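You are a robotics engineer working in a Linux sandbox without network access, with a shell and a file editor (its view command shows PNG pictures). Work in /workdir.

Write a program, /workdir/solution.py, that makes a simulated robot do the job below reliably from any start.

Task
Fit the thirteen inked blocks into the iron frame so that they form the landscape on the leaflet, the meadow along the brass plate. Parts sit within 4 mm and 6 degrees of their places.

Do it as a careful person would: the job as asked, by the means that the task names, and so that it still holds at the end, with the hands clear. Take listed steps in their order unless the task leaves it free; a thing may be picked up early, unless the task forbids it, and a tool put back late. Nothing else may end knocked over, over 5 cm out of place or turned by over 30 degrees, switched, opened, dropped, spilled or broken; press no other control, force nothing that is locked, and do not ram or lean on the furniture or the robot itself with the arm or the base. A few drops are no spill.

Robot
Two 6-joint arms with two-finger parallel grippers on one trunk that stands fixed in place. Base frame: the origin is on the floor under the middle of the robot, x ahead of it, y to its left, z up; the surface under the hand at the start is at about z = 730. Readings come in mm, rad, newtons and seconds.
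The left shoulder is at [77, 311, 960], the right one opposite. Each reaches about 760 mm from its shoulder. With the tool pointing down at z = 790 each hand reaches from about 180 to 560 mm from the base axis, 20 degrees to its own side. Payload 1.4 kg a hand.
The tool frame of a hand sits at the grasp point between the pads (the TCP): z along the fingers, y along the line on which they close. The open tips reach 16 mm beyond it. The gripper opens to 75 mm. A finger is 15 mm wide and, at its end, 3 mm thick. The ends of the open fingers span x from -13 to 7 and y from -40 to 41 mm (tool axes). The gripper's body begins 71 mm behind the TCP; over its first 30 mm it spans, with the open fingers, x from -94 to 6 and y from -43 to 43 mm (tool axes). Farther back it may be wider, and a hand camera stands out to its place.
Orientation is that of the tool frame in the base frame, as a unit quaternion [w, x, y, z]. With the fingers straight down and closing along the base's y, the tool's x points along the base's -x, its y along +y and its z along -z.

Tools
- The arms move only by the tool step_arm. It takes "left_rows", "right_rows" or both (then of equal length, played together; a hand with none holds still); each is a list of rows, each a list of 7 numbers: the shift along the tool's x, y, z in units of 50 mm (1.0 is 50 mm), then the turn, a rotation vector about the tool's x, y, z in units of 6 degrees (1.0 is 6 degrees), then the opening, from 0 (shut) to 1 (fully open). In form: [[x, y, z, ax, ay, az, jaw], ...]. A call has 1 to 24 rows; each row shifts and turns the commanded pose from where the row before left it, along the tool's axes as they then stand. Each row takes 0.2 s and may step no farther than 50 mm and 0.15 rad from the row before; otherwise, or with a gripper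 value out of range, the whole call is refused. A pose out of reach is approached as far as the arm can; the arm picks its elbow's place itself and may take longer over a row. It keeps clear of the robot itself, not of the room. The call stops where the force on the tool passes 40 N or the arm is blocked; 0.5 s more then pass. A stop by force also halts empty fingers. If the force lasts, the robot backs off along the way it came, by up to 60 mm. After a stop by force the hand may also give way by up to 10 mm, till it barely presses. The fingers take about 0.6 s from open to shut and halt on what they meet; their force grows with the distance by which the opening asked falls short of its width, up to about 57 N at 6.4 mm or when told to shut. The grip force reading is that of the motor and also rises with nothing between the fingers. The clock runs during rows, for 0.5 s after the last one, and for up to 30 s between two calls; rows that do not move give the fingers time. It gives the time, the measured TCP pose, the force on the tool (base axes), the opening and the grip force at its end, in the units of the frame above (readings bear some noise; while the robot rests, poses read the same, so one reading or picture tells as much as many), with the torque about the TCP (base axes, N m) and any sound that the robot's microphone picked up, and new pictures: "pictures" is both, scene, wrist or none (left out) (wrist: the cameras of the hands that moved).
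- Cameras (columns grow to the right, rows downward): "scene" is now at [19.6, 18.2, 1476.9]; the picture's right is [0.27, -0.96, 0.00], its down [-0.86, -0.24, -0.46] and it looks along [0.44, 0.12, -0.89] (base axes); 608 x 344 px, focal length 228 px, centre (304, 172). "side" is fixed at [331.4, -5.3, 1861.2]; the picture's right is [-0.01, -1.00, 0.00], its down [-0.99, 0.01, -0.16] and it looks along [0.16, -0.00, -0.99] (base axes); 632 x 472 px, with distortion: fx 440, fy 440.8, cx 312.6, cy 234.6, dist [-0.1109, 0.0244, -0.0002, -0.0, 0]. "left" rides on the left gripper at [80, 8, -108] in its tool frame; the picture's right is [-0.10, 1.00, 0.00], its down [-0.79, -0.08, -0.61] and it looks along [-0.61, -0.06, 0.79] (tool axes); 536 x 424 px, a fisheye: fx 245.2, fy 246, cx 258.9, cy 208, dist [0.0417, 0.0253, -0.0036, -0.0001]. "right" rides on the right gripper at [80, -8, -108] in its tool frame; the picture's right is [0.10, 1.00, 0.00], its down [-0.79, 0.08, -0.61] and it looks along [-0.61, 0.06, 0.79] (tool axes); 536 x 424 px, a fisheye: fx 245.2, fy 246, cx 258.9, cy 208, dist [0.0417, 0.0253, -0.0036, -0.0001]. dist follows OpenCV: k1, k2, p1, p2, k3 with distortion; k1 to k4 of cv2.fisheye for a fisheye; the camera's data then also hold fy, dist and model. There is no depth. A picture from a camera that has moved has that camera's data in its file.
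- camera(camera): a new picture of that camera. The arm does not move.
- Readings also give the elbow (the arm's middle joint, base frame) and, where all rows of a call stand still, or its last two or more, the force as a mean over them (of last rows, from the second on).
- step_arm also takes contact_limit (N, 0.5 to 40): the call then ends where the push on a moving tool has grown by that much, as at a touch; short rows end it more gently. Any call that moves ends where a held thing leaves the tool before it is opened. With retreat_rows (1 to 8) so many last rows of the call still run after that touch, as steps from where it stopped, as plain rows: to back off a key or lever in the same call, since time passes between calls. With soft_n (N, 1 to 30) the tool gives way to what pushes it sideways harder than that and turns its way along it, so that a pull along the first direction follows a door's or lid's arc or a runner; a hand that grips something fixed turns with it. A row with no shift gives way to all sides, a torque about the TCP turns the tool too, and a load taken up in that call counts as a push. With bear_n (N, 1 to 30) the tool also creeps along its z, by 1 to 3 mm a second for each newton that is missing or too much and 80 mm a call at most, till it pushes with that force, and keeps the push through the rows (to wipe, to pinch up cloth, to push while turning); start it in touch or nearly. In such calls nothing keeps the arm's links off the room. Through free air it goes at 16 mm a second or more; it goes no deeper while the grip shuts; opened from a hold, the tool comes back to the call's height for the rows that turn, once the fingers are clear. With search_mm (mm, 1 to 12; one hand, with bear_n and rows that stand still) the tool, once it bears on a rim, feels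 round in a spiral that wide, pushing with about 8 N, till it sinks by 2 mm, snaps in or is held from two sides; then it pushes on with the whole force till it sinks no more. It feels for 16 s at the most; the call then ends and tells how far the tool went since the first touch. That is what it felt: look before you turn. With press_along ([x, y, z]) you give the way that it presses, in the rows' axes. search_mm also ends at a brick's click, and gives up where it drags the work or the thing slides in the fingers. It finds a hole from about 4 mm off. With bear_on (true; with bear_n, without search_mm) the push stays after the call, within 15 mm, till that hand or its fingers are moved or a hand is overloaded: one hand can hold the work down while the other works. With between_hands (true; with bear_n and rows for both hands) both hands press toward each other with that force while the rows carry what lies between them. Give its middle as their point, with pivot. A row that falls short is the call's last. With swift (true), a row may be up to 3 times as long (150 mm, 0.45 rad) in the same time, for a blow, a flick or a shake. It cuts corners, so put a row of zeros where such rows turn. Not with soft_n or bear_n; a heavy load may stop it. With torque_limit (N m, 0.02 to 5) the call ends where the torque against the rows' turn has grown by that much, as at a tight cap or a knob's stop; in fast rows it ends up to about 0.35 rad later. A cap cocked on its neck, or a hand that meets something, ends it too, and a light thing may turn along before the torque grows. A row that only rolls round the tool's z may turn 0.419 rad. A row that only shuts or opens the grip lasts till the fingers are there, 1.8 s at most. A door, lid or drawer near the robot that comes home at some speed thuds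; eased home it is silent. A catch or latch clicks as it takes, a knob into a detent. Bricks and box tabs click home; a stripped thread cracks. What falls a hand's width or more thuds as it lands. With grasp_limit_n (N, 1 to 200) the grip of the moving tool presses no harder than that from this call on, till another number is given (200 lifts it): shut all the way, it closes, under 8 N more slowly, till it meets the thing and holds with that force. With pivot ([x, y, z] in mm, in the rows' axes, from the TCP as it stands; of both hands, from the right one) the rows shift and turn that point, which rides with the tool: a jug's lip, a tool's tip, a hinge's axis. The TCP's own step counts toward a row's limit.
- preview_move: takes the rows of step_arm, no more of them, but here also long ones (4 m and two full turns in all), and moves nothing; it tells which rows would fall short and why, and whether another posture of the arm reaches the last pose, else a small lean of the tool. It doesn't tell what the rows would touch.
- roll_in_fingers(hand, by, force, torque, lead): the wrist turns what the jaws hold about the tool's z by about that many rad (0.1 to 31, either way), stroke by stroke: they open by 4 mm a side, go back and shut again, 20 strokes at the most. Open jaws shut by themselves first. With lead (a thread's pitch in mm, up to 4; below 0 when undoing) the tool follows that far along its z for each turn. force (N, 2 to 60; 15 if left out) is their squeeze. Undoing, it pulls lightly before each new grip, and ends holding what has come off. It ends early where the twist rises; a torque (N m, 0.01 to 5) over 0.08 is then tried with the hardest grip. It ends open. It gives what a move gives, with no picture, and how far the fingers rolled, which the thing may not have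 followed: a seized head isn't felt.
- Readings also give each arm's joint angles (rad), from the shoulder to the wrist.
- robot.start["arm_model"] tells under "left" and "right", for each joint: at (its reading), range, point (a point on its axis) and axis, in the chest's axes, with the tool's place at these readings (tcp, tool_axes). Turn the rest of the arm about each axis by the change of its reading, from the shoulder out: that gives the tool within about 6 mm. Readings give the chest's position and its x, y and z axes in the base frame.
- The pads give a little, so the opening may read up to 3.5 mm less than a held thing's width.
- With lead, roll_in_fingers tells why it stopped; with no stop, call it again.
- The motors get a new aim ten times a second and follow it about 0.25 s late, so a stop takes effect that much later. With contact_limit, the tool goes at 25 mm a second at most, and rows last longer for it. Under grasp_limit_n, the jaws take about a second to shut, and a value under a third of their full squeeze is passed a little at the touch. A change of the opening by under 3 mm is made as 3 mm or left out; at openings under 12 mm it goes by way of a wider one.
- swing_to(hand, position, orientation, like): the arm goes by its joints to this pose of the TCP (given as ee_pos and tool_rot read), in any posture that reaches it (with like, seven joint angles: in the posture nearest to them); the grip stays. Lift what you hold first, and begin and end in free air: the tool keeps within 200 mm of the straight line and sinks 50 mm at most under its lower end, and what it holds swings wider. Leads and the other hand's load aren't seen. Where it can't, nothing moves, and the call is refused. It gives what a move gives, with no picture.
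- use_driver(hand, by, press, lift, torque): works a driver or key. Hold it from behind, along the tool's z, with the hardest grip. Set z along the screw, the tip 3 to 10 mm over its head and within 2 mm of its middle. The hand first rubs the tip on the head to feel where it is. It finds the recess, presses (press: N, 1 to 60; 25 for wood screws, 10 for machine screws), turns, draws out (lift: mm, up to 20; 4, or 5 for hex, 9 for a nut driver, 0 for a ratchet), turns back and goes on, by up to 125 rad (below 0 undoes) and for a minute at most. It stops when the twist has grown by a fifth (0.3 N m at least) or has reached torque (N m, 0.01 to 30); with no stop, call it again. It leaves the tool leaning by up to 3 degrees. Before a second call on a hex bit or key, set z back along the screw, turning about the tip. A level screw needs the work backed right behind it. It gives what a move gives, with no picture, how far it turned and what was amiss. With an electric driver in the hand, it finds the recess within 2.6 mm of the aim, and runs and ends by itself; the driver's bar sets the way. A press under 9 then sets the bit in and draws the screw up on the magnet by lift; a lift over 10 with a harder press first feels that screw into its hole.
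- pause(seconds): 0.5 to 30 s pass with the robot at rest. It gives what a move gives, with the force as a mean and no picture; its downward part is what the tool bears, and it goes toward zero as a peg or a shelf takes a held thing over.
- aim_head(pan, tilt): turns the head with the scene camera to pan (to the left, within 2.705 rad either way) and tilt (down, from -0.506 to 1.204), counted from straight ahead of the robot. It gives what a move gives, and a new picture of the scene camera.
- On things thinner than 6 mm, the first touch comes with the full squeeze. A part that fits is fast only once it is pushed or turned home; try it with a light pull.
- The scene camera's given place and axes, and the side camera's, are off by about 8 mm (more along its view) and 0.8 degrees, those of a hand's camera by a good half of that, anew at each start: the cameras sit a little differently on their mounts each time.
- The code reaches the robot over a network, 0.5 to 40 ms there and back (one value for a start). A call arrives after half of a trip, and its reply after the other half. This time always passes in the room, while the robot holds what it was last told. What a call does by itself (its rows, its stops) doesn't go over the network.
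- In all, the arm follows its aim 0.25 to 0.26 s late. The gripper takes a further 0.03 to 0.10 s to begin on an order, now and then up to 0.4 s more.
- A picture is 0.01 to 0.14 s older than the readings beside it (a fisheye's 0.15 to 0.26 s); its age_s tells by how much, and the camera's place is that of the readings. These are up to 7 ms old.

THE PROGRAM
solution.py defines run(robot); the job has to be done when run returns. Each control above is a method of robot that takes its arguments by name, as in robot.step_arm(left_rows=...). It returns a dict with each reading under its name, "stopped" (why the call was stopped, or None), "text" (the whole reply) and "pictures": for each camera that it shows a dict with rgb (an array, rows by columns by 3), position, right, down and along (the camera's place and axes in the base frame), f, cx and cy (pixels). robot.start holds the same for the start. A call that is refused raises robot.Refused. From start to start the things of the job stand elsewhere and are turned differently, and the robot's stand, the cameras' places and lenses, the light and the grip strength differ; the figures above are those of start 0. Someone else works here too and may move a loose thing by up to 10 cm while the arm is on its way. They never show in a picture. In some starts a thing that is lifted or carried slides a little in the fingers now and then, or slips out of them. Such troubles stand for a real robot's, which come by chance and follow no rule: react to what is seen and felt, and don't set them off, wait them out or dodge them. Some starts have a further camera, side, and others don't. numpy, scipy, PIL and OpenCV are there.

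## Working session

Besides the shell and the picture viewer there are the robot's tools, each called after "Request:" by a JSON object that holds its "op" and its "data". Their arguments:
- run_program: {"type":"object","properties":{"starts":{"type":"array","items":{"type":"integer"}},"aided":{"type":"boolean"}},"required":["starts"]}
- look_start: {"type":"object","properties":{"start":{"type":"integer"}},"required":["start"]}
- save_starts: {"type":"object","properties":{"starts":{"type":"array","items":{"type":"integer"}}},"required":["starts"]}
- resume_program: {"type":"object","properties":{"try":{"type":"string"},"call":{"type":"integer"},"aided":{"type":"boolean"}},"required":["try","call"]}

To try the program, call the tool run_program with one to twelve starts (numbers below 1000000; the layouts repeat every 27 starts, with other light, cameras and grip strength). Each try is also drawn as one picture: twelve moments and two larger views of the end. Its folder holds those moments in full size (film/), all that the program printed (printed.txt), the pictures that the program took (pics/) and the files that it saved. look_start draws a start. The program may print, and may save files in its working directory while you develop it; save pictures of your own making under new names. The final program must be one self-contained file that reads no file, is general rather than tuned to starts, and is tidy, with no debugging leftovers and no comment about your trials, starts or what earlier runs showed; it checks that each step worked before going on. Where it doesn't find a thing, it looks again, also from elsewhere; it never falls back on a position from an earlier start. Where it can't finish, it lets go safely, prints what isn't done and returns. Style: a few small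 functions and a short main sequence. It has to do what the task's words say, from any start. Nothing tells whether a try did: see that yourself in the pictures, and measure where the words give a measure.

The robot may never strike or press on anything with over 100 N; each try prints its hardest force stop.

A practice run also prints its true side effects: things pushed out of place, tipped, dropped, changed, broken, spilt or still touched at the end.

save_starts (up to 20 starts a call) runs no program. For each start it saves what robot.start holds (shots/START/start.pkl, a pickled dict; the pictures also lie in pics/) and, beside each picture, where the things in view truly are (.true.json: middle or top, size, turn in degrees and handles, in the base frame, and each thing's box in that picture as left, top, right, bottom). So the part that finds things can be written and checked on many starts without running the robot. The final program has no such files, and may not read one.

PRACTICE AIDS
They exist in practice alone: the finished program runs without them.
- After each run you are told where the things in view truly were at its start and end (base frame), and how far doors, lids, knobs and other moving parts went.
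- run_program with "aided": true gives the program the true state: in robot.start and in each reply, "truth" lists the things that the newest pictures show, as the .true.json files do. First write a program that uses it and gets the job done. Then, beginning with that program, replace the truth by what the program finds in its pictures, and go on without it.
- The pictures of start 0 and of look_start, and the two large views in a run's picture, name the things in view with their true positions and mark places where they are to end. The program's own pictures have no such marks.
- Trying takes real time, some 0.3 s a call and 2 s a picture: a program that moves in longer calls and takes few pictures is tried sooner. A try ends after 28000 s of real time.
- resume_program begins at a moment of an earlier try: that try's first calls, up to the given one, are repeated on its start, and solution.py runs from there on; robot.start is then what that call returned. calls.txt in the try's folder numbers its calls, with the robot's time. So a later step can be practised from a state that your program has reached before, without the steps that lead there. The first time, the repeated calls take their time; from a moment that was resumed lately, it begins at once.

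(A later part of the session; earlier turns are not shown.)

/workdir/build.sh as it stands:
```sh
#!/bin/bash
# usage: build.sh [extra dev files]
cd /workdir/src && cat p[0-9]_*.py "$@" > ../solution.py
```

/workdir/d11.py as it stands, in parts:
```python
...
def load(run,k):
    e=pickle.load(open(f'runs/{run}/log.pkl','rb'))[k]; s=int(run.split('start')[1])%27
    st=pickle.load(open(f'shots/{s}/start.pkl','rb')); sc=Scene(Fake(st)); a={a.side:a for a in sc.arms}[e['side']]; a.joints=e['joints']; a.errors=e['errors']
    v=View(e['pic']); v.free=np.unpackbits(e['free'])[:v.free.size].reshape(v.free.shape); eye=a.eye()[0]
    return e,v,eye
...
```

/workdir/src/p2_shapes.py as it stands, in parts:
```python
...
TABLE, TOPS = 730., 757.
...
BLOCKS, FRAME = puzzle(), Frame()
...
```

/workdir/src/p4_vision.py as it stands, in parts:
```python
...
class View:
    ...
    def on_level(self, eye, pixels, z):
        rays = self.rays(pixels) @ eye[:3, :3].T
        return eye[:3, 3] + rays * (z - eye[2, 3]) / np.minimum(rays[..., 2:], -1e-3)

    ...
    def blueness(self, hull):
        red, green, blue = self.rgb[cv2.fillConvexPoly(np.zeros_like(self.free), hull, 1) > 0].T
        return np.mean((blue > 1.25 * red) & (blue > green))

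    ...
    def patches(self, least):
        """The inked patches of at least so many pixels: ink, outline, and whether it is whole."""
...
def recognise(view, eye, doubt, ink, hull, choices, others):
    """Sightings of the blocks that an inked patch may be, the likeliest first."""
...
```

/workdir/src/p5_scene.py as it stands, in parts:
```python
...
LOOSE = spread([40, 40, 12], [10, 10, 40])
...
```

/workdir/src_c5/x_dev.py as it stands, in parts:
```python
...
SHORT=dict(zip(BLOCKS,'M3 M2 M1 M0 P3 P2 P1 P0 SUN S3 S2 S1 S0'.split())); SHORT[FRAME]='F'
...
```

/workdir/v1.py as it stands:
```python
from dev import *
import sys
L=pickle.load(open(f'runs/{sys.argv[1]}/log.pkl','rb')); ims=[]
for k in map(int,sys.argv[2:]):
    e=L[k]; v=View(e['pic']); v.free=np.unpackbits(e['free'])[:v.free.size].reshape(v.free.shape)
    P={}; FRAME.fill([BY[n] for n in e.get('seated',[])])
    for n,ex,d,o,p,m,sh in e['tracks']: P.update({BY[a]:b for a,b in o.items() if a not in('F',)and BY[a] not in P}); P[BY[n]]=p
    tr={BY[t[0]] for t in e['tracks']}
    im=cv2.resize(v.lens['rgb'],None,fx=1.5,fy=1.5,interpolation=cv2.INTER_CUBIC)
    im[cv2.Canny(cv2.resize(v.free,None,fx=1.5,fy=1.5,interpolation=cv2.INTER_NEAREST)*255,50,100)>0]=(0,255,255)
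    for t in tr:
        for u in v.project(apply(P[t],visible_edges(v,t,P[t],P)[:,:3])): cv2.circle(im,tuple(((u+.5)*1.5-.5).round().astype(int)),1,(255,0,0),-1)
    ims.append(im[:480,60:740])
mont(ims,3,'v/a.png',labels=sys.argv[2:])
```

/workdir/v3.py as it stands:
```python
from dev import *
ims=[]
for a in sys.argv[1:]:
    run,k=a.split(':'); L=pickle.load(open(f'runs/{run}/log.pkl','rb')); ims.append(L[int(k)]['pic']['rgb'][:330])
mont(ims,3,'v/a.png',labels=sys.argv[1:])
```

Request:
{"op": "run_program", "data": {"starts": [85,90,94,103,105,107], "aided": true}}

```text
start 85: the program ran to its end; ended at 1423 s after 951 calls; force stops 0; side effects: none; picture: runs/020_start85/film.png
truly, at the start (base frame, mm): iron frame middle [472.0, 0.0, 746.0], turned -90.0 degrees; meadow block middle [363.0, -358.0, 747.0], turned -47.0 degrees; mountain block middle [377.0, -164.0, 749.0], turned -44.0 degrees; sky block middle [549.0, 185.0, 749.0], turned -73.0 degrees; meadow block middle [639.0, -363.0, 749.0], turned 83.0 degrees; mountain block middle [299.0, 123.0, 741.0], turned 152.0 degrees; sky block middle [516.0, -235.0, 749.0], turned -112.0 degrees; meadow block middle [394.0, -266.0, 749.0], turned 134.0 degrees; mountain block middle [634.0, 220.0, 749.0], turned -152.0 degrees; sky block middle [534.0, -382.0, 749.0], turned 20.0 degrees; meadow block middle [370.0, 352.0, 748.0], turned -11.0 degrees; mountain block middle [547.0, 317.0, 749.0], turned -136.0 degrees; sun block middle [363.0, 221.0, 747.0], turned -97.0 degrees; sky block middle [625.0, 46.0, 749.0], turned 107.0 degrees; yellow t-shirt middle [531.0, 497.0, 763.0], its own corners (two of the hem, then the upper outer ends) [[578.0, 480.0, 731.0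], [513.0, 485.0, 731.0], [446.0, 480.0, 731.0], [595.0, 535.0, 731.0]], the middle of its top edge [488.0, 494.0, 770.0], 18% lying open; gray project board middle [540.0, 0.0, 734.0], turned -90.0 degrees
truly, at the end (base frame, mm): iron frame middle [472.0, -1.0, 746.0], turned -90.0 degrees; meadow block middle [422.0, 69.0, 754.0], turned -90.0 degrees; mountain block middle [474.0, 68.0, 754.0], turned -90.0 degrees; sky block middle [515.0, 68.0, 754.0], turned -90.0 degrees; meadow block middle [422.0, 24.0, 754.0], turned -90.0 degrees; mountain block middle [471.0, 23.0, 754.0], turned -90.0 degrees; sky block middle [511.0, 22.0, 754.0], turned -90.0 degrees; meadow block middle [419.0, -21.0, 754.0], turned -90.0 degrees; mountain block middle [464.0, -21.0, 754.0], turned -90.0 degrees; sky block middle [511.0, -21.0, 754.0], turned -90.0 degrees; meadow block middle [419.0, -66.0, 754.0], turned -90.0 degrees; mountain block middle [461.0, -66.0, 754.0], turned -90.0 degrees; sun block middle [491.0, -66.0, 754.0], turned -90.0 degrees; sky block middle [529.0, -66.0, 754.0], turned -90.0 degrees; yellow t-shirt middle [531.0, 497.0, 763.0], its own corners (two of the hem, then the upper outer ends) [[578.0, 480.0, 731.0], [513.0, 485.0, 731.0], [446.0, 480.0, 731.0], [595.0, 535.0, 731.0]], the middle of its top edge [488.0, 494.0, 770.0], 18% lying open
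Setback: the meadow block 4 is not where it was.
Setback: dropped on purpose.
Setback: dropped on purpose.
Setback: dropped on purpose.
Setback: dropped on purpose.
Setback: the right arm does not reach far enough.
Setback: the frame is not where it was.
Setback: dropped on purpose.
Setback: dropped on purpose.
Setback: dropped on purpose.
Setback: dropped on purpose.
All thirteen blocks lie in the frame.
real 1555 264

start 90: the program ran to its end; ended at 1890 s after 1430 calls; force stops 0; side effects: none; picture: runs/020_start90/film.png
truly, at the start (base frame, mm): iron frame middle [472.0, 100.0, 746.0], turned -90.0 degrees; meadow block middle [418.0, -272.0, 749.0], turned 62.0 degrees; mountain block middle [303.0, -92.0, 741.0], turned 75.0 degrees; sky block middle [528.0, 268.0, 749.0], turned -92.0 degrees; meadow block middle [525.0, -224.0, 749.0], turned -167.0 degrees; mountain block middle [305.0, 135.0, 741.0], turned 123.0 degrees; sky block middle [629.0, -134.0, 749.0], turned 166.0 degrees; meadow block middle [422.0, -156.0, 749.0], turned -4.0 degrees; mountain block middle [535.0, 472.0, 749.0], turned 103.0 degrees; sky block middle [624.0, -288.0, 747.0], turned -98.0 degrees; meadow block middle [392.0, 449.0, 749.0], turned -105.0 degrees; mountain block middle [528.0, 356.0, 749.0], turned -95.0 degrees; sun block middle [422.0, 356.0, 749.0], turned -85.0 degrees; sky block middle [643.0, 26.0, 749.0], turned 90.0 degrees; gray project board middle [540.0, 100.0, 734.0], turned -90.0 degrees
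truly, at the end (base frame, mm): iron frame middle [472.0, 98.0, 746.0], turned -90.0 degrees; meadow block middle [423.0, 169.0, 754.0], turned -90.0 degrees; mountain block middle [467.0, 244.0, 749.0], turned -21.0 degrees; sky block middle [528.0, 267.0, 749.0], turned -92.0 degrees; meadow block middle [423.0, 123.0, 754.0], turned -90.0 degrees; mountain block middle [501.0, 121.0, 754.0], turned -117.0 degrees; sky block middle [304.0, 153.0, 741.0], turned -179.0 degrees; meadow block middle [420.0, 79.0, 754.0], turned -90.0 degrees; mountain block middle [464.0, 78.0, 754.0], turned -90.0 degrees; sky block middle [513.0, 78.0, 754.0], turned -90.0 degrees; meadow block middle [420.0, 34.0, 754.0], turned -90.0 degrees; mountain block middle [461.0, 33.0, 754.0], turned -90.0 degrees; sun block middle [491.0, 33.0, 754.0], turned -90.0 degrees; sky block middle [529.0, 33.0, 754.0], turned -90.0 degrees; yellow t-shirt middle [531.0, 597.0, 762.0], its own corners (two of the hem, then the upper outer ends) [[578.0, 580.0, 731.0], [513.0, 585.0, 731.0], [446.0, 580.0, 731.0], [595.0, 635.0, 731.0]], the middle of its top edge [488.0, 594.0, 770.0], 19% lying open
Setback: dropped on purpose.
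Setback: the left arm stopped: stopped in row 5 (left hand): the held thing left the tool; the commanded pose is now the measured one.
Setback: dropped on purpose.
Setback: the meadow block 1 is not where it was.
Setback: the fingers missed the meadow block 1.
Setback: dropped on purpose.
Setback: dropped on purpose.
Setback: dropped on purpose.
Setback: the frame is not where it was.
Setback: dropped on purpose.
Setback: dropped on purpose.
Setback: the sky block 4 has moved.
Setback: the sky block 4 has moved.
Setback: dropped on purpose.
Setback: the sky block 2 does not go in.
Setback: the sky block 2 does not go in.
Setback: the left arm stopped: stopped in row 5 (left hand): the held thing left the tool; the commanded pose is now the measured one.
Setback: the sky block 2 does not go in.
Setback: the sky block 2 does not go in.
Setback: the sky block 2 does not go in.
Setback: the sky block 2 does not go in.
Setback: the sky block 2 does not go in.
Setback: the sky block 2 does not go in.
Setback: the sky block 2 does not go in.
Setback: the sky block 2 does not go in.
Setback: the sky block 2 does not go in.
Not fitted: sky block 2, sky block 1.
real 2425 337

start 94: the program ran to its end; ended at 454 s after 327 calls; force stops 0; side effects: none; picture: runs/020_start94/film.png
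truly, at the start (base frame, mm): iron frame middle [472.0, 100.0, 746.0], turned -90.0 degrees; meadow block middle [302.0, -194.0, 741.0], turned 155.0 degrees; mountain block middle [391.0, -70.0, 749.0], turned 167.0 degrees; sky block middle [659.0, 293.0, 749.0], turned 14.0 degrees; meadow block middle [528.0, -156.0, 749.0], turned 6.0 degrees; mountain block middle [381.0, 310.0, 749.0], turned 146.0 degrees; sky block middle [651.0, -116.0, 749.0], turned -178.0 degrees; meadow block middle [382.0, -270.0, 749.0], turned 161.0 degrees; mountain block middle [528.0, 444.0, 749.0], turned -95.0 degrees; sky block middle [616.0, -261.0, 749.0], turned -47.0 degrees; meadow block middle [392.0, 449.0, 749.0], turned -22.0 degrees; mountain block middle [528.0, 356.0, 749.0], turned -95.0 degrees; sun block middle [287.0, 180.0, 741.0], turned -86.0 degrees; sky block middle [638.0, -16.0, 749.0], turned -66.0 degrees; gray project board middle [540.0, 100.0, 734.0], turned -90.0 degrees
truly, at the end (base frame, mm): iron frame middle [472.0, 100.0, 746.0], turned -90.0 degrees; meadow block middle [302.0, -194.0, 741.0], turned 155.0 degrees; mountain block middle [391.0, -70.0, 749.0], turned 167.0 degrees; sky block middle [659.0, 293.0, 749.0], turned 14.0 degrees; meadow block middle [528.0, -156.0, 749.0], turned 6.0 degrees; mountain block middle [381.0, 310.0, 749.0], turned 146.0 degrees; sky block middle [651.0, -116.0, 749.0], turned -178.0 degrees; meadow block middle [303.0, -68.0, 741.0], turned -159.0 degrees; mountain block middle [528.0, 444.0, 749.0], turned -95.0 degrees; sky block middle [616.0, -261.0, 749.0], turned -47.0 degrees; meadow block middle [420.0, 34.0, 754.0], turned -90.0 degrees; mountain block middle [528.0, 356.0, 749.0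], turned -95.0 degrees; sun block middle [287.0, 180.0, 741.0], turned -86.0 degrees; sky block middle [638.0, -16.0, 749.0], turned -66.0 degrees; yellow t-shirt middle [531.0, 597.0, 763.0], its own corners (two of the hem, then the upper outer ends) [[578.0, 580.0, 731.0], [513.0, 585.0, 731.0], [446.0, 580.0, 731.0], [595.0, 635.0, 731.0]], the middle of its top edge [488.0, 594.0, 770.0], 18% lying open
Setback: the fingers missed the meadow block 3.
Setback: the fingers missed the meadow block 3.
Setback: the fingers missed the meadow block 3.
Setback: the fingers missed the meadow block 3.
Setback: the fingers missed the meadow block 3.
Setback: the fingers missed the meadow block 3.
Setback: the fingers missed the meadow block 3.
Setback: the fingers missed the meadow block 3.
Setback: the fingers missed the meadow block 3.
Setback: the fingers missed the meadow block 3.
Setback: the fingers missed the meadow block 3.
Setback: the fingers missed the meadow block 3.
Not fitted: meadow block 3, meadow block 2, meadow block 1, mountain block 4, mountain block 3, mountain block 2, mountain block 1, sun block 4, sky block 4, sky block 3, sky block 2, sky block 1.
real 451 96

start 103: the program ran to its end; ended at 1005 s after 694 calls; force stops 0; side effects: none; picture: runs/020_start103/film.png
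truly, at the start (base frame, mm): iron frame middle [405.0, 51.0, 746.0], turned 169.0 degrees; meadow block middle [202.0, -220.0, 741.0], turned -160.0 degrees; mountain block middle [382.0, -139.0, 749.0], turned -64.0 degrees; sky block middle [651.0, 91.0, 749.0], turned 145.0 degrees; meadow block middle [528.0, -206.0, 749.0], turned 6.0 degrees; mountain block middle [422.0, 218.0, 749.0], turned -92.0 degrees; sky block middle [707.0, -245.0, 749.0], turned 69.0 degrees; meadow block middle [418.0, -293.0, 749.0], turned 26.0 degrees; mountain block middle [542.0, 414.0, 749.0], turned 1.0 degrees; sky block middle [512.0, -309.0, 749.0], turned 137.0 degrees; meadow block middle [415.0, 381.0, 749.0], turned 26.0 degrees; mountain block middle [528.0, 306.0, 749.0], turned -95.0 degrees; sun block middle [217.0, 191.0, 741.0], turned -38.0 degrees; sky block middle [594.0, -10.0, 749.0], turned -79.0 degrees; yellow t-shirt middle [531.0, 547.0, 763.0], its own corners (two of the hem, then the upper outer ends) [[578.0, 530.0, 731.0], [513.0, 535.0, 731.0], [446.0, 530.0, 731.0], [595.0, 585.0, 731.0]], the middle of its top edge [488.0, 544.0, 770.0], 18% lying open
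truly, at the end (base frame, mm): iron frame middle [405.0, 51.0, 746.0], turned 168.0 degrees; meadow block middle [482.0, 86.0, 754.0], turned 168.0 degrees; mountain block middle [472.0, 36.0, 754.0], turned 168.0 degrees; sky block middle [464.0, -4.0, 754.0], turned 168.0 degrees; meadow block middle [438.0, 95.0, 754.0], turned 168.0 degrees; mountain block middle [428.0, 47.0, 754.0], turned 168.0 degrees; sky block middle [420.0, 9.0, 754.0], turned 168.0 degrees; meadow block middle [395.0, 107.0, 754.0], turned 168.0 degrees; mountain block middle [387.0, 63.0, 754.0], turned 168.0 degrees; sky block middle [377.0, 18.0, 754.0], turned 168.0 degrees; meadow block middle [351.0, 116.0, 754.0], turned 168.0 degrees; mountain block middle [343.0, 75.0, 754.0], turned 168.0 degrees; sun block middle [337.0, 46.0, 754.0], turned 168.0 degrees; sky block middle [329.0, 9.0, 754.0], turned 168.0 degrees; yellow t-shirt middle [531.0, 547.0, 763.0], its own corners (two of the hem, then the upper outer ends) [[578.0, 530.0, 731.0], [513.0, 535.0, 731.0], [446.0, 530.0, 731.0], [595.0, 585.0, 731.0]], the middle of its top edge [488.0, 544.0, 770.0], 18% lying open
Setback: the meadow block 4 is not where it was.
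Setback: the right arm does not reach far enough.
Setback: the frame is not where it was.
Setback: the fingers do not get round the meadow block 1.
Setback: dropped on purpose.
Setback: dropped on purpose.
Setback: dropped on purpose.
Setback: dropped on purpose.
Setback: dropped on purpose.
All thirteen blocks lie in the frame.
real 1181 186

start 105: the program ran to its end; ended at 1294 s after 873 calls; force stops 0; side effects: none; picture: runs/020_start105/film.png
truly, at the start (base frame, mm): iron frame middle [446.0, -7.0, 746.0], turned -84.0 degrees; meadow block middle [437.0, -361.0, 749.0], turned -99.0 degrees; mountain block middle [423.0, -204.0, 749.0], turned 143.0 degrees; sky block middle [632.0, 34.0, 749.0], turned 100.0 degrees; meadow block middle [664.0, -364.0, 749.0], turned 49.0 degrees; mountain block middle [422.0, 168.0, 749.0], turned -92.0 degrees; sky block middle [638.0, -216.0, 749.0], turned -148.0 degrees; meadow block middle [287.0, -275.0, 741.0], turned -157.0 degrees; mountain block middle [627.0, 226.0, 749.0], turned 125.0 degrees; sky block middle [528.0, -344.0, 749.0], turned -89.0 degrees; meadow block middle [374.0, 330.0, 749.0], turned -180.0 degrees; mountain block middle [515.0, 352.0, 749.0], turned -104.0 degrees; sun block middle [422.0, 256.0, 749.0], turned -85.0 degrees; sky block middle [593.0, -119.0, 749.0], turned -20.0 degrees; gray project board middle [540.0, 0.0, 734.0], turned -90.0 degrees; yellow t-shirt middle [531.0, 497.0, 763.0], its own corners (two of the hem, then the upper outer ends) [[578.0, 480.0, 731.0], [513.0, 485.0, 731.0], [446.0, 480.0, 731.0], [595.0, 535.0, 731.0]], the middle of its top edge [488.0, 494.0, 770.0], 18% lying open
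truly, at the end (base frame, mm): iron frame middle [446.0, -8.0, 746.0], turned -84.0 degrees; meadow block middle [389.0, 56.0, 754.0], turned -84.0 degrees; mountain block middle [441.0, 61.0, 754.0], turned -84.0 degrees; sky block middle [482.0, 65.0, 754.0], turned -85.0 degrees; meadow block middle [394.0, 10.0, 754.0], turned -84.0 degrees; mountain block middle [443.0, 16.0, 754.0], turned -84.0 degrees; sky block middle [482.0, 19.0, 754.0], turned -84.0 degrees; meadow block middle [396.0, -33.0, 754.0], turned -84.0 degrees; mountain block middle [440.0, -29.0, 754.0], turned -84.0 degrees; sky block middle [488.0, -24.0, 754.0], turned -84.0 degrees; meadow block middle [400.0, -78.0, 754.0], turned -84.0 degrees; mountain block middle [441.0, -74.0, 754.0], turned -84.0 degrees; sun block middle [472.0, -71.0, 754.0], turned -84.0 degrees; sky block middle [509.0, -67.0, 754.0], turned -84.0 degrees; yellow t-shirt middle [531.0, 497.0, 763.0], its own corners (two of the hem, then the upper outer ends) [[578.0, 480.0, 731.0], [513.0, 485.0, 731.0], [446.0, 480.0, 731.0], [595.0, 535.0, 731.0]], the middle of its top edge [488.0, 494.0, 770.0], 18% lying open
Setback: the meadow block 3 is not where it was.
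Setback: the meadow block 3 is not where it was.
Setback: the fingers missed the meadow block 3.
Setback: the fingers missed the meadow block 3.
Setback: dropped on purpose.
Setback: dropped on purpose.
Setback: the frame is not where it was.
Setback: dropped on purpose.
Setback: dropped on purpose.
Setback: dropped on purpose.
Setback: dropped on purpose.
All thirteen blocks lie in the frame.
real 1450 257

start 107: the program ran to its end; ended at 1126 s after 821 calls; force stops 0; side effects: none; picture: runs/020_start107/film.png
truly, at the start (base frame, mm): iron frame middle [450.0, 44.0, 746.0], turned -92.0 degrees; meadow block middle [382.0, -332.0, 749.0], turned 72.0 degrees; mountain block middle [395.0, -122.0, 749.0], turned -96.0 degrees; sky block middle [615.0, -63.0, 749.0], turned -94.0 degrees; meadow block middle [589.0, -195.0, 749.0], turned 40.0 degrees; mountain block middle [406.0, 214.0, 749.0], turned -94.0 degrees; sky block middle [647.0, -308.0, 749.0], turned 99.0 degrees; meadow block middle [323.0, -233.0, 746.0], turned 151.0 degrees; mountain block middle [537.0, 402.0, 749.0], turned 63.0 degrees; sky block middle [534.0, -319.0, 749.0], turned -170.0 degrees; meadow block middle [373.0, 394.0, 749.0], turned 177.0 degrees; mountain block middle [618.0, 271.0, 749.0], turned 131.0 degrees; sun block middle [409.0, 302.0, 749.0], turned -87.0 degrees; sky block middle [528.0, -106.0, 749.0], turned 85.0 degrees; yellow t-shirt middle [531.0, 547.0, 763.0], its own corners (two of the hem, then the upper outer ends) [[578.0, 530.0, 731.0], [513.0, 535.0, 731.0], [446.0, 530.0, 731.0], [595.0, 585.0, 731.0]], the middle of its top edge [488.0, 544.0, 770.0], 18% lying open; gray project board middle [518.0, 42.0,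 734.0], turned -92.0 degrees
truly, at the end (base frame, mm): iron frame middle [450.0, 44.0, 746.0], turned -92.0 degrees; meadow block middle [403.0, 114.0, 754.0], turned -92.0 degrees; mountain block middle [454.0, 113.0, 754.0], turned -92.0 degrees; sky block middle [495.0, 111.0, 754.0], turned -92.0 degrees; meadow block middle [401.0, 69.0, 754.0], turned -92.0 degrees; mountain block middle [451.0, 67.0, 754.0], turned -92.0 degrees; sky block middle [490.0, 65.0, 754.0], turned -92.0 degrees; meadow block middle [397.0, 25.0, 754.0], turned -92.0 degrees; mountain block middle [441.0, 24.0, 754.0], turned -92.0 degrees; sky block middle [488.0, 22.0, 754.0], turned -92.0 degrees; meadow block middle [395.0, -20.0, 754.0], turned -92.0 degrees; mountain block middle [437.0, -22.0, 754.0], turned -92.0 degrees; sun block middle [467.0, -23.0, 754.0], turned -92.0 degrees; sky block middle [505.0, -24.0, 754.0], turned -92.0 degrees; yellow t-shirt middle [531.0, 547.0, 763.0], its own corners (two of the hem, then the upper outer ends) [[578.0, 530.0, 731.0], [513.0, 535.0, 731.0], [446.0, 530.0, 731.0], [595.0, 585.0, 731.0]], the middle of its top edge [488.0, 544.0, 770.0], 18% lying open
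Setback: dropped on purpose.
Setback: dropped on purpose.
Setback: the fingers missed the meadow block 1.
Setback: the frame is not where it was.
Setback: dropped on purpose.
Setback: dropped on purpose.
Setback: dropped on purpose.
All thirteen blocks lie in the frame.
real 1342 225
```

```bash
cd /workdir; grep -A62 '^DONE M3' runs/020_start94/notes.txt | cut -c1-120; grep -h '^picked' runs/020_start94/notes.txt | xargs
```

```text
DONE M3 0 [ 0.4  0.6  0.3  0.   0. ] 46
plan meadow block 3 right False -0.00 [ 374.8 -269.8  761.2]
down [ 0.9  1.1 -0.5]
picked -1.10
aside [295. -70. 752.] 0.00 0.00
    track 30 M2 0.86 1.00 [-1.4  7.2  1.7 -0.6 -0.3 -0.2]
anyhow [ 288.1 -190.2  777.6] 2.81 1.86 1.82
plan meadow block 3 left True 15.00 [ 288.1 -190.2  777.6]
    track 31 M2 0.92 1.00 [ -7.2 -11.4  -9.8  -0.1  -0.7   0.4]
    track 32 M2 0.93 1.00 [-1.4 -1.9 -1.5 -0.4 -0.9  0.3]
    track 33 M2 0.94 1.00 [-0.8 -1.6 -2.3 -0.7 -0.4  0.3]
down [ 1.5 -1.6  0.4]
picked -37.40
SETBACK the fingers missed the meadow block 3
    track 35 M2 0.92 1.00 [-8.5 -4.4 -1.4  0.1  0.2  0. ]
anyhow [ 291.8 -180.1  773.7] 3.19 1.90 1.87
plan meadow block 3 left True 15.00 [ 291.8 -180.1  773.7]
    track 36 M2 0.92 1.00 [-11.2  -0.7  -6.1  -0.6  -0.1   0.1]
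    track 37 M2 0.94 1.00 [-0.6 -0.2 -1.7 -0.6 -0.4  0.1]
    track 38 M2 0.93 1.00 [-0.5 -0.3 -2.1 -0.5 -0.3  0.2]
down [ 1.   0.8 -2.2]
    track 39 M2 0.94 1.00 [-0.3 -0.1 -1.2 -0.5 -0.2  0.1]
down [ 0.   1.4 -0.8]
picked -37.40
SETBACK the fingers missed the meadow block 3
    track 41 M2 0.92 1.00 [-7.3 -3.9 -1.5  0.  -0.4  0.1]
anyhow [ 290.5 -181.4  773.6] 3.33 1.87 1.88
plan meadow block 3 left True 15.00 [ 290.5 -181.4  773.6]
    track 42 M2 0.91 1.00 [-11.1  -1.2  -5.8  -0.6  -0.2   0.2]
    track 43 M2 0.91 1.00 [-0.4 -0.3 -1.6 -0.7 -0.5  0.1]
    track 44 M2 0.95 1.00 [-0.5 -0.8 -1.8 -0.4 -0.4  0.2]
down [ 1.1 -0.6  0.3]
picked -37.40
SETBACK the fingers missed the meadow block 3
    track 46 M2 0.93 1.00 [-6.9 -3.4 -1.4  0.  -0.4 -0. ]
anyhow [ 289.7 -181.8  773.9] 3.37 1.92 1.89
plan meadow block 3 left True 20.00 [ 289.7 -181.8  773.9]
    track 47 M2 0.90 1.00 [-10.9  -1.6  -7.1  -0.6  -0.2   0. ]
    track 48 M2 0.96 1.00 [-0.6 -0.1 -2.  -0.5 -0.5  0.1]
    track 49 M2 0.96 1.00 [-0.6 -1.5 -1.4 -0.6 -0.2  0.4]
down [ 2.2 -0.4 -1.7]
    track 50 M2 0.95 1.00 [-0.4 -0.8 -1.  -0.5 -0.2  0.2]
down [ 0.3  1.4 -1.9]
    track 51 M2 0.95 1.00 [-0.5 -0.2 -0.7 -0.4 -0.2  0.1]
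down [ 0.4  1.1  0.2]
picked -37.40
SETBACK the fingers missed the meadow block 3
    track 53 M2 0.93 1.00 [-7.4 -2.9 -1.4  0.3  0.  -0. ]
anyhow [ 288.6 -182.9  774.6] 3.45 1.91 1.88
plan meadow block 3 left True 15.00 [ 288.6 -182.9  774.6]
    track 54 M2 0.93 1.00 [-11.1  -1.   -6.2  -0.2  -0.2   0.2]
    track 55 M2 0.94 1.00 [-0.5  0.1 -2.  -0.6 -0.4  0.2]
    track 56 M2 0.93 1.00 [-0.3 -0.8 -2.4 -0.7 -0.3  0.1]
down [ 2.  -0.6 -1.9]
    track 57 M2 0.94 1.00 [-0.4 -0.8 -0.9 -0.4 -0.2  0.2]
down [ 1.8  0.4  0.4]
picked -37.40
SETBACK the fingers missed the meadow block 3
    track 59 M2 0.93 1.00 [-7.  -3.  -1.8  0.1 -0.2  0.2]
anyhow [ 287.7 -183.4  775. ] 3.43 1.91 1.86
plan meadow block 3 left True 20.00 [ 287.7 -183.4  775. ]
    track 60 M2 0.94 1.00 [-11.   -1.6  -7.6  -0.3   0.1   0.2]
    track 61 M2 0.95 1.00 [-0.9 -0.8 -1.4 -0.6 -0.3  0.2]
picked -1.10 picked -1.10 picked -37.40 picked -37.40 picked -37.40 picked -37.40 picked -37.40 picked -37.40 picked -37.40 picked -37.40 picked -37.40 picked -37.40 picked -37.40 picked -37.40
```

```bash
cd /workdir && grep -h missing runs/020*/notes.txt runs/019*/notes.txt; python v3.py 020_start94:29 020_start94:30 020_start94:34; cat > d16.py <<'EOF'
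from d11 import *
np.set_printoptions(precision=1)
run=sys.argv[1]
for k in map(int,sys.argv[2:]):
    e,v,eye=load(run,k); print(k,sorted(e['poses']))
    for ink,hull,whole in v.patches(300):
        spot=v.on_level(eye,hull.mean(0),TOPS)[0]
        if ink!='meadow': continue
        R=recognise(v,eye,LOOSE,ink,hull,BLOCKS,{}) if whole else []
        print('  ',ink,whole,spot,'d%d'%norm(spot-eye[:3,3]),'blue %.2f'%v.blueness(hull),[(SHORT[s.thing],round(float(s.score),2),round(float(s.shown),2),int((eye@s.pose)[2,3])) for s in R])
EOF
./build.sh; python d16.py 020_start94 29 30 34
```

```text
missing []
missing ['M2']
missing []
missing []
missing []
missing []
missing []
missing []
missing []
missing []
missing []
missing []
29 ['F', 'M0', 'M1', 'P0', 'P1', 'P2', 'P3', 'S0', 'S1', 'S2', 'S3', 'SUN']
   meadow True [410.6  35.8 757. ] d324 blue 0.00 [('M3', 0.8, 1.0, 763), ('M1', 0.79, 1.0, 760), ('M0', 0.67, 1.0, 772)]
   meadow True [ 517.1 -164.4  757. ] d353 blue 0.00 [('M1', 0.93, 1.0, 754), ('M3', 0.75, 1.0, 781), ('M0', 0.66, 1.0, 753)]
   meadow True [285.6 -57.1 757. ] d236 blue 0.28 [('M2', 0.42, 1.0, 744), ('M2', 0.37, 1.0, 747), ('M2', 0.27, 1.0, 728)]
   meadow True [290.2 -82.  757. ] d230 blue 0.15 [('M2', 0.51, 1.0, 744)]
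   meadow False [ 294.3 -193.3  757. ] d233 blue 0.00 []
   meadow True [407.3  32.  757. ] d320 blue 0.00 [('M3', 0.8, 1.0, 763), ('M1', 0.78, 1.0, 759), ('M0', 0.67, 1.0, 771), ('M0', 0.47, 1.0, 785)]
   meadow True [ 512.9 -163.   757. ] d350 blue 0.00 [('M1', 0.93, 1.0, 754), ('M3', 0.76, 1.0, 781), ('M0', 0.66, 1.0, 753)]
   meadow True [285.2 -57.3 757. ] d236 blue 0.17 [('M2', 0.28, 1.0, 727), ('M2', 0.24, 1.0, 741), ('M2', 0.18, 1.22, 737), ('M2', 0.14, 1.0, 690)]
   meadow True [290.3 -84.3 757. ] d230 blue 0.09 [('M2', 0.3, 1.0, 743)]
   meadow False [ 296.3 -189.4  757. ] d233 blue 0.00 []
30 ['F', 'M0', 'M1', 'M2', 'P0', 'P1', 'P2', 'P3', 'S0', 'S1', 'S2', 'S3', 'SUN']
   meadow True [417.1  39.4 757. ] d372 blue 0.00 [('M3', 0.84, 1.0, 767), ('M1', 0.83, 1.0, 758), ('M0', 0.68, 1.0, 760)]
   meadow True [292.9 -81.3 757. ] d255 blue 0.12 [('M2', 0.31, 1.0, 733)]
   meadow True [286.2 -55.7 757. ] d264 blue 0.26 [('M2', 0.41, 1.0, 743), ('M2', 0.37, 1.0, 741), ('M2', 0.26, 1.0, 725), ('M2', 0.19, 1.0, 708)]
   meadow True [ 290.1 -195.5  757. ] d232 blue 0.00 [('M0', 0.93, 1.0, 752), ('M1', 0.51, 1.0, 765)]
   meadow True [421.9  43.2 757. ] d377 blue 0.00 [('M3', 0.84, 1.0, 767), ('M1', 0.83, 1.0, 758), ('M0', 0.69, 1.0, 760), ('M0', 0.47, 1.0, 783)]
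   meadow True [295.  -80.9 757. ] d256 blue 0.05 [('M2', 0.3, 1.0, 733), ('M2', 0.1, 1.0, 713)]
   meadow True [ 285.1 -195.1  757. ] d231 blue 0.00 [('M0', 0.93, 1.0, 752), ('M1', 0.51, 1.0, 765)]
34 ['F', 'M0', 'M1', 'P0', 'P1', 'P2', 'P3', 'S0', 'S1', 'S2', 'S3', 'SUN']
   meadow True [ 523.3 -168.4  757. ] d383 blue 0.00 [('M1', 0.92, 1.0, 758), ('M3', 0.72, 1.0, 774), ('M0', 0.67, 1.0, 740), ('M0', 0.51, 1.0, 765)]
   meadow True [ 294.7 -189.8  757. ] d277 blue 0.00 [('M0', 0.95, 1.0, 752), ('M1', 0.58, 1.0, 740), ('M1', 0.57, 1.0, 771), ('M0', 0.53, 1.0, 767)]
   meadow False [298.6 -70.1 757. ] d228 blue 0.25 []
   meadow True [ 520.8 -161.8  757. ] d379 blue 0.00 [('M1', 0.92, 1.0, 758), ('M3', 0.72, 1.0, 774), ('M0', 0.67, 1.0, 741), ('M0', 0.5, 1.0, 765)]
   meadow True [ 296.3 -188.3  757. ] d277 blue 0.00 [('M0', 0.95, 1.0, 752), ('M1', 0.59, 1.0, 768), ('M0', 0.53, 1.0, 766), ('M3', 0.48, 1.0, 785)]
   meadow False [302.  -69.2 757. ] d229 blue 0.25 []
```

View /workdir/v/a.png

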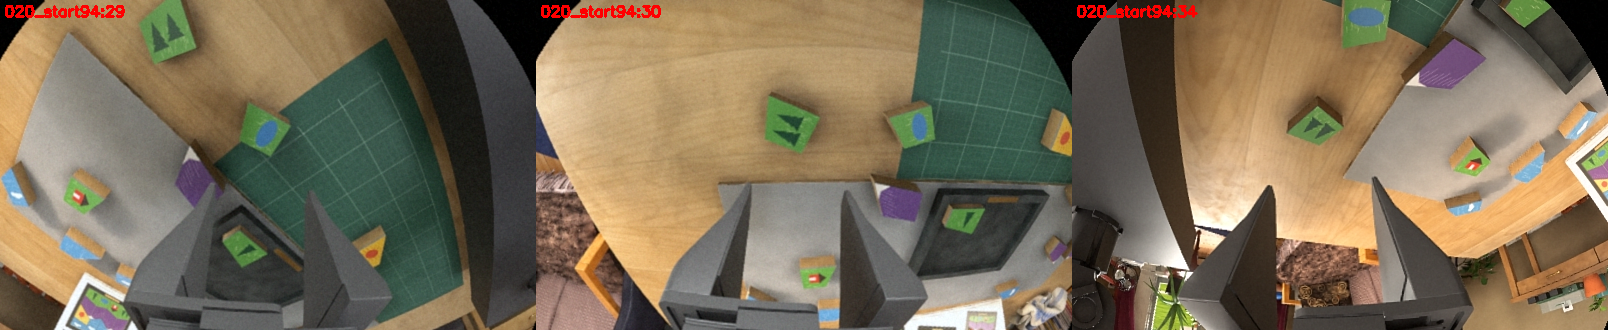

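```bash
cd /workdir && grep -E '^(FAULT|FOUND|LOST|RIGHT|anyhow|SETBACK|RUB|DRAG|DONE|REPLY|after)' runs/020_start90/notes.txt | cut -c1-110 | sed -n '8,90p'
```

```text
anyhow [290.1  -3.5 756.2] 2.95 1.82 1.91
REPLY ['stopped in row 5 (left hand): the held thing left the tool; the commanded pose is now the measured one
SETBACK the left arm stopped: stopped in row 5 (left hand): the held thing left the tool; the commanded pose i
after [-0.5  0.4 -0.7  1.5 -1.6 -0.5] 0.92 1.93
DONE M1 1 [ 0.2  0.6  0.3  0.   0. ] 100
FAULT drop M0 12 17 66
SETBACK dropped on purpose
after [-1.9 -6.6 11.2  1.1  3.4  0.1] 0.73 12.76
anyhow [ 359.9  116.8  749.1] 95.21 1.67 1.55
FOUND M0 68 2 [342.0, 112.0, 753.0] 147
RIGHT meadow block 1 left [ 359.9  116.8  749.1] 95.21 5.21
SETBACK the meadow block 1 is not where it was
anyhow [ 344.6  108.4  759.6] 93.89 1.70 1.30
anyhow [ 343.1  108.7  741.1] 175.09 1.66 1.45
after [-0.4 -3.5 -0.5 -2.5 -1.4 -0.4] 0.73 1.76
anyhow [ 343.8  103.2  732.9] 171.28 1.60 1.50
FOUND M0 77 6 [343.0, 112.0, 753.0] 149
RIGHT meadow block 1 right [ 343.8  103.2  732.9] 171.28 37.88
SETBACK the fingers missed the meadow block 1
anyhow [ 341.2  112.9  741.7] 149.36 1.77 1.69
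FOUND M0 83 2 [343.0, 112.0, 753.0] 149
RIGHT meadow block 1 left [ 341.2  112.9  741.7] 149.36 14.36
anyhow [ 251.4  218.   752.7] 90.96 1.83 1.87
FOUND M0 89 2 [254.0, 212.0, 756.0] 90
RIGHT meadow block 1 left [ 251.4  218.   752.7] 90.96 10.05
FOUND M0 94 1 [393.0, 445.0, 749.0] 0
after [-0.3  0.4 -0.5  0.9  0.2 -0.2] 0.73 0.90
DONE M0 3 [ 0.6  0.6  0.3  0.   0. ] 241
FAULT drop P3 12 13 104
SETBACK dropped on purpose
FOUND P3 105 1 [488.0, 87.0, 754.0] 0
after [-0.3 -0.2  1.1  1.2 -0.8 -0.2] 0.95 1.59
DONE P3 1 [ 0.4  0.2  0.3  0.   0. ] 53
FAULT drop P2 19 25 122
SETBACK dropped on purpose
FOUND P2 123 1 [515.0, 175.0, 762.0] 18
after [-0.8  0.6 -1.3  1.5  1.   0.5] 0.94 2.12
DONE P2 1 [-0.2  0.2  0.3  0.   1. ] 297
FAULT drop P1 26 33 134
SETBACK dropped on purpose
FOUND P1 136 1 [313.0, 138.0, 741.0] 0
FAULT frame
SETBACK the frame is not where it was
FOUND P1 145 1 [390.0, 444.0, 749.0] 0
after [-0.5  1.2 -1.6  1.7 -0.8  0.1] 0.89 2.45
DONE P1 2 [-0.8  0.2  0.3  0.   0. ] 163
FAULT drop P0 20 25 160
SETBACK dropped on purpose
after [-0.1 -0.5 -0.7 -5.3  0.4 -0.5] 0.62 4.72
anyhow [ 434.1  136.   789. ] 1.07 1.95 1.99
FOUND P0 162 2 [439.0, 137.0, 776.0] 0
after [-0.8  0.6 -0.7  1.6  0.7  0. ] 0.96 1.53
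DONE P0 1 [-1.4  0.2  0.3  0.   0. ] 98
FAULT drop SUN 8 14 172
SETBACK dropped on purpose
FOUND SUN 173 1 [504.0, 221.0, 769.0] 6
after [ 0.3 -0.5 -0.2  0.6 -0.3  0.1] 0.98 0.42
DONE SUN 1 [-0.6 -0.2  0.3  0.   0. ] 50
SETBACK the sky block 4 has moved
DRAG sky block 4 left True 34.77 [621.6 -15.7 755.2] [-38.8  -9.9   0. ]
SETBACK the sky block 4 has moved
after [ 0.3 -0.7  0.8  1.7  0.   0.4] 0.96 1.19
DONE S3 2 [-0.6 -0.6  0.3  0.   0. ] 91
FAULT drop S2 10 16 204
SETBACK dropped on purpose
FOUND S2 205 1 [436.0, -31.0, 749.0] 0
DRAG sky block 3 right False 2.35 [439.8 -36.9 759.7] [  3.8 -39.8   0. ]
FOUND S2 208 1 [442.0, -53.0, 749.0] 0
after [ 0.1 -0.6  2.  -1.   0.5  0.2] 0.86 2.84
DONE S2 1 [-1.2  0.8  0.3  0.   0. ] 128
SETBACK the sky block 2 does not go in
SETBACK the sky block 2 does not go in
REPLY ['stopped in row 5 (left hand): the held thing left the tool; the commanded pose is now the measured one
SETBACK the left arm stopped: stopped in row 5 (left hand): the held thing left the tool; the commanded pose i
SETBACK the sky block 2 does not go in
anyhow [ 290.8    6.2  756.6] 3.00 1.95 2.07
SETBACK the sky block 2 does not go in
SETBACK the sky block 2 does not go in
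SETBACK the sky block 2 does not go in
SETBACK the sky block 2 does not go in
SETBACK the sky block 2 does not go in
SETBACK the sky block 2 does not go in
SETBACK the sky block 2 does not go in
```

```bash
cd /workdir && grep -A44 '^FOUND S2 208' runs/020_start90/notes.txt | cut -c1-120 | tail -34; python v1.py 020_start90 204 214 215 220 221 222
```

```text
mid [-4.6  6.1 19.9  0.6 -0.2 -0.1]
early [ 3.6 -1.3 10.9  0.7  0.3  0.3]
low [ 3.7 -0.8  5.1  0.8  0.1 -0.1]
    track 213 S2 0.97 0.60 [ 0.1 -0.2  0.9 -3.3  0.1 -0.2]
    track 213 F 0.72 0.65 [ 3.5 -2.6 -0.9 -0.4  0.2 -0.1] TRUE [-0.2  0.8  7.3  2.   0. ]
seen [ 0.8  0.6  6.8 -2.3 -0.  -0.1]
    track 214 F 0.75 0.73 [-0.6  0.6  2.   0.2  0.  -0.1] TRUE [-1.2  0.8  0.3  0.   0. ]
    track 214 S2 0.86 1.00 [ 0.1 -0.6  2.  -1.   0.5  0.2]
after [ 0.1 -0.6  2.  -1.   0.5  0.2] 0.86 2.84
DONE S2 1 [-1.2  0.8  0.3  0.   0. ] 128
plan sky block 2 right False 50.00 [ 628.6 -144.7  756.6]
    track 217 S1 0.65 1.09 [-1.7 -0.2  3.2 -0.5  0.4 -0.1]
    track 217 S1 0.90 1.09 [-1.7 -1.9 -0.   5.8  0.8 -0.2]
down [ 4.   1.8  0.5]
picked -0.90
aside [308.  -94.6 754.1] 0.00 50.00
plan sky block 2 left True 5.00 [304.5 -93.9 753.4]
down [ 0.6 -1.8  0.7]
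picked -1.10
    track 223 S1 0.96 0.69 [ 1.   0.2 -0.4  0.8  0.5  0.2]
    track 223 F 0.77 0.71 [-4.1  6.3 -0.9  0.4  0.2  0.6] TRUE [-3.6  3.8 43.3  1.  -1. ]
    track 224 S1 0.96 0.69 [ 0.1  0.  -0.1  0.3  0.2  0.2]
    track 224 F 0.76 0.69 [-1.3  4.1 -0.1  0.2 -0.1  0.3] TRUE [-6.6  6.8 29.3  1.  -1. ]
near [-5.7  7.1 28.1 -0.1  0.5 -0.1] 5.37
mid [-5.4 13.3 20.9  0.6 -0.3 -0. ]
early [ 4.4 -3.9 19.4  0.7 -0.1  0.2]
low [ 4.7 -3.4 18.3  0.7 -0.1 -0.4]
    track 225 S1 0.97 0.69 [ 0.1  0.1  0.  -0.2  0.1  0. ]
    track 225 F 0.75 0.69 [ 5.4 -5.4 -2.9 -0.1 -0.2 -0.5] TRUE [-2.8  3.8 22.3  1.   0. ]
seen [-1.7  4.5 21.4  0.7  0.2  0.5]
    track 226 S1 0.96 0.69 [-0.1  0.   0.   0.   0.3  0.1]
    track 226 F 0.75 0.69 [-3.7  4.9  2.   0.2  0.3  0.2] TRUE [-1.6  5.8 27.3  2.  -1. ]
near [-1.   7.  26.8  0.   0.1  0. ] 5.40
mid [-5.2 14.  20.1  0.7 -0.3  0.1]
```

View /workdir/v/a.png

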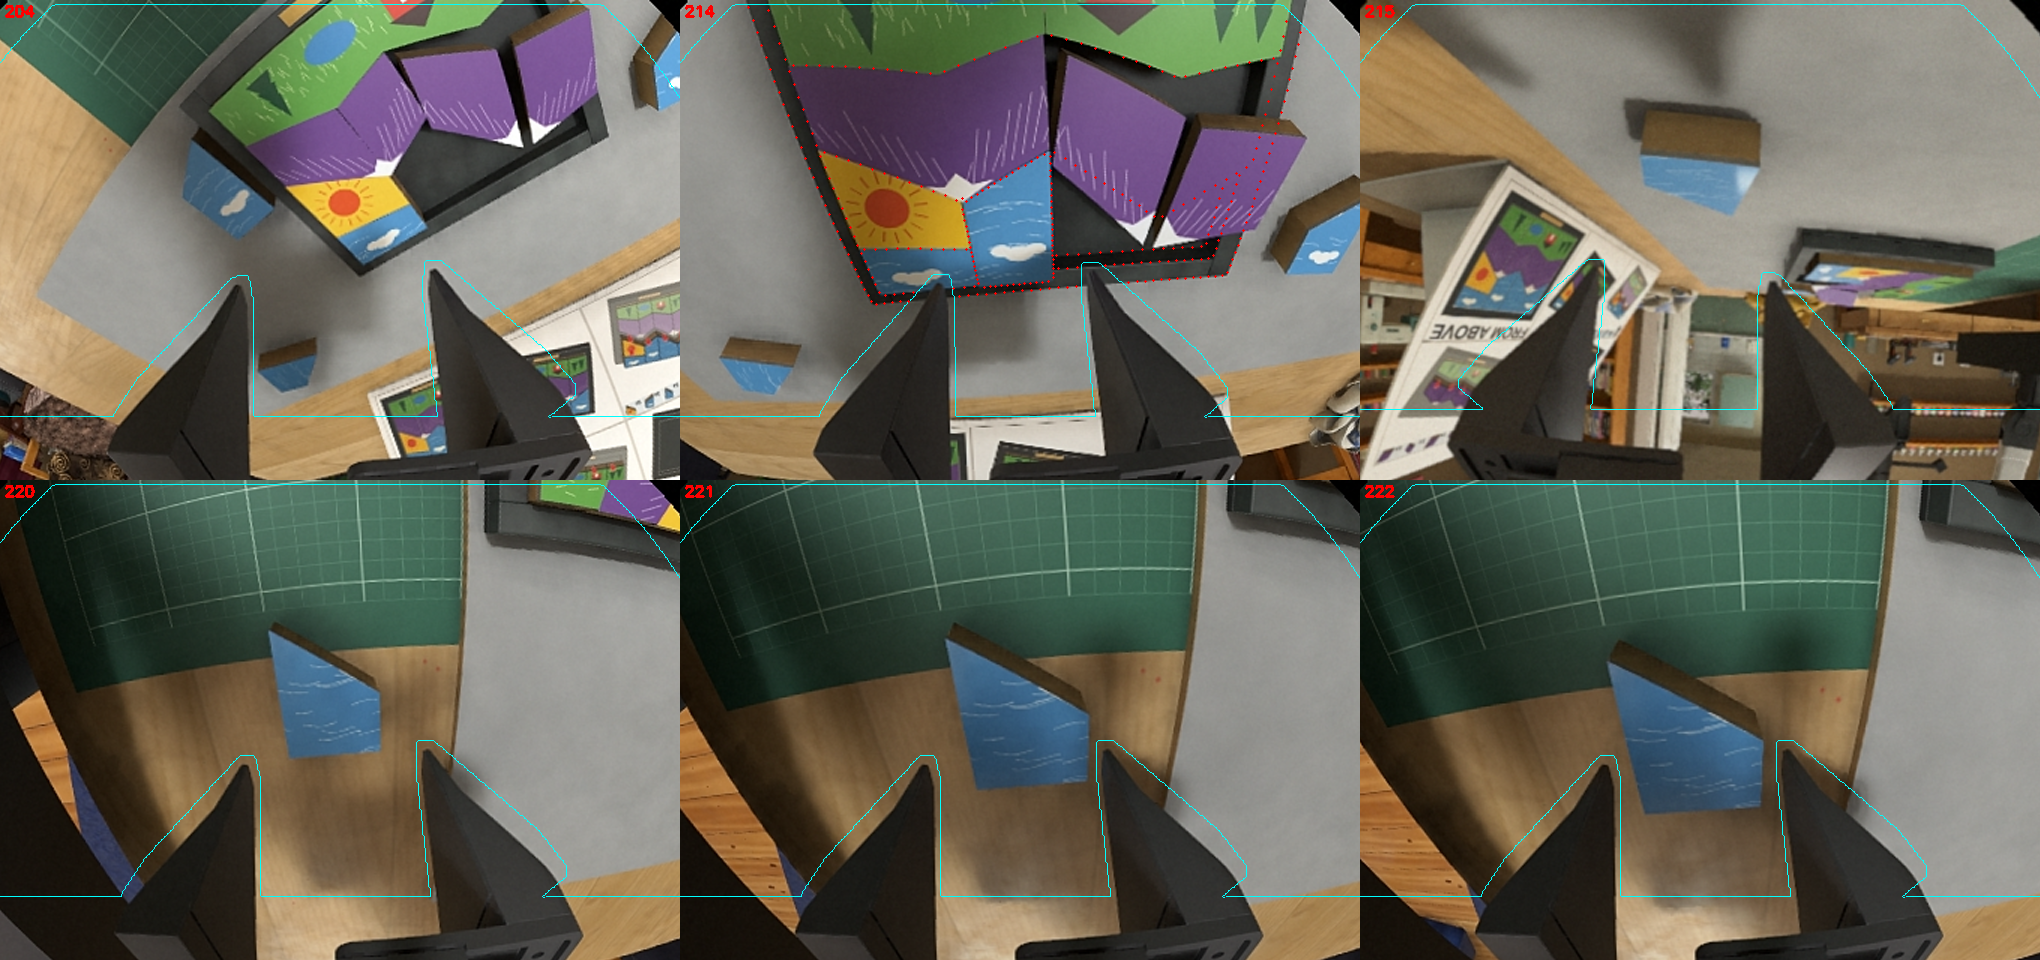

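```bash
cd /workdir && python - <<'EOF'
import pickle,numpy as np
L=pickle.load(open('runs/020_start90/log.pkl','rb')); last=None
for k,e in enumerate(L[165:210],165):
    c=(e['truth']['P0']['centre'],e['truth']['P1']['centre'])
    if c!=last: print(k,e['side'],c)
    last=c
EOF
grep -A32 '^DONE SUN' runs/020_start90/notes.txt | cut -c1-100 | grep -v track; grep -B3 'REPLY.*held thing left' runs/0*/notes.txt | grep -v '^--' | cut -c1-90 | grep -E 'picked|REPLY|aside'
```

```text
165 left ([482.0, 175.0, 800.0], [472.0, 123.0, 754.0])
166 left ([478.0, 176.0, 786.0], [472.0, 123.0, 754.0])
167 left ([474.0, 168.0, 763.0], [472.0, 123.0, 754.0])
168 left ([474.0, 169.0, 754.0], [472.0, 123.0, 754.0])
172 left ([474.0, 168.0, 754.0], [472.0, 123.0, 754.0])
176 left ([496.0, 178.0, 762.0], [484.0, 121.0, 754.0])
178 left ([496.0, 178.0, 762.0], [484.0, 123.0, 754.0])
DONE SUN 1 [-0.6 -0.2  0.3  0.   0. ] 50
plan sky block 4 left False 35.00 [ 641.1   23.7  757.2]
SETBACK the sky block 4 has moved
DRAG sky block 4 left True 34.77 [621.6 -15.7 755.2] [-38.8  -9.9   0. ]
SETBACK the sky block 4 has moved
plan sky block 4 right False 30.00 [594.2 -50.6 757.2]
down [ 0.7 -3.1  2.2]
down [ 2.1 -0.9  1.8]
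down [ 1.1 -1.4  0.3]
picked -1.30
aside [308.  -94.6 754.1] 0.00 30.00
plan sky block 4 left True 15.00 [308.  -97.  756.8]
down [ 0.1 -0.6  0.3]
picked -1.20
near [-6.   5.9 30.  -0.3  0.1 -0. ] 6.40
mid [-6.2  7.7 15.5  0.1 -0.   0. ]
early [-6.1 -0.9 15.   1.3 -0.   0.5]
low [-1.8 -1.5  3.1  1.  -0.4 -0.3]
seen [ 1.1 -0.7  3.4  1.7  0.   0.6]
after [ 0.3 -0.7  0.8  1.7  0.   0.4] 0.96 1.19
runs/010_start22/notes.txt-picked -1.00
runs/010_start22/notes.txt:REPLY ['stopped in row 5 (right hand): the held thing left the 
runs/015_start38/notes.txt-picked -1.00
runs/015_start38/notes.txt:REPLY ['stopped in row 5 (left hand): the held thing left the t
runs/016_start22/notes.txt-picked -1.00
runs/016_start22/notes.txt:REPLY ['stopped in row 5 (left hand): the held thing left the t
runs/016_start46/notes.txt-picked -1.20
runs/016_start46/notes.txt-aside [ 295. -210.  752.]
runs/016_start46/notes.txt:REPLY ['stopped in row 6 (right hand): the held thing left the 
runs/017_start62/notes.txt-picked -1.20
runs/017_start62/notes.txt:REPLY ['stopped in row 10 (right hand): the held thing left the
runs/019_start98/notes.txt-picked -1.20
runs/019_start98/notes.txt:REPLY ['stopped in row 5 (left hand): the held thing left the t
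runs/019_start98/notes.txt-picked -1.20
runs/019_start98/notes.txt:REPLY ['stopped in row 5 (left hand): the held thing left the t
runs/020_start90/notes.txt-picked -1.10
runs/020_start90/notes.txt:REPLY ['stopped in row 5 (left hand): the held thing left the t
runs/020_start90/notes.txt-picked -1.20
runs/020_start90/notes.txt:REPLY ['stopped in row 5 (left hand): the held thing left the t
```

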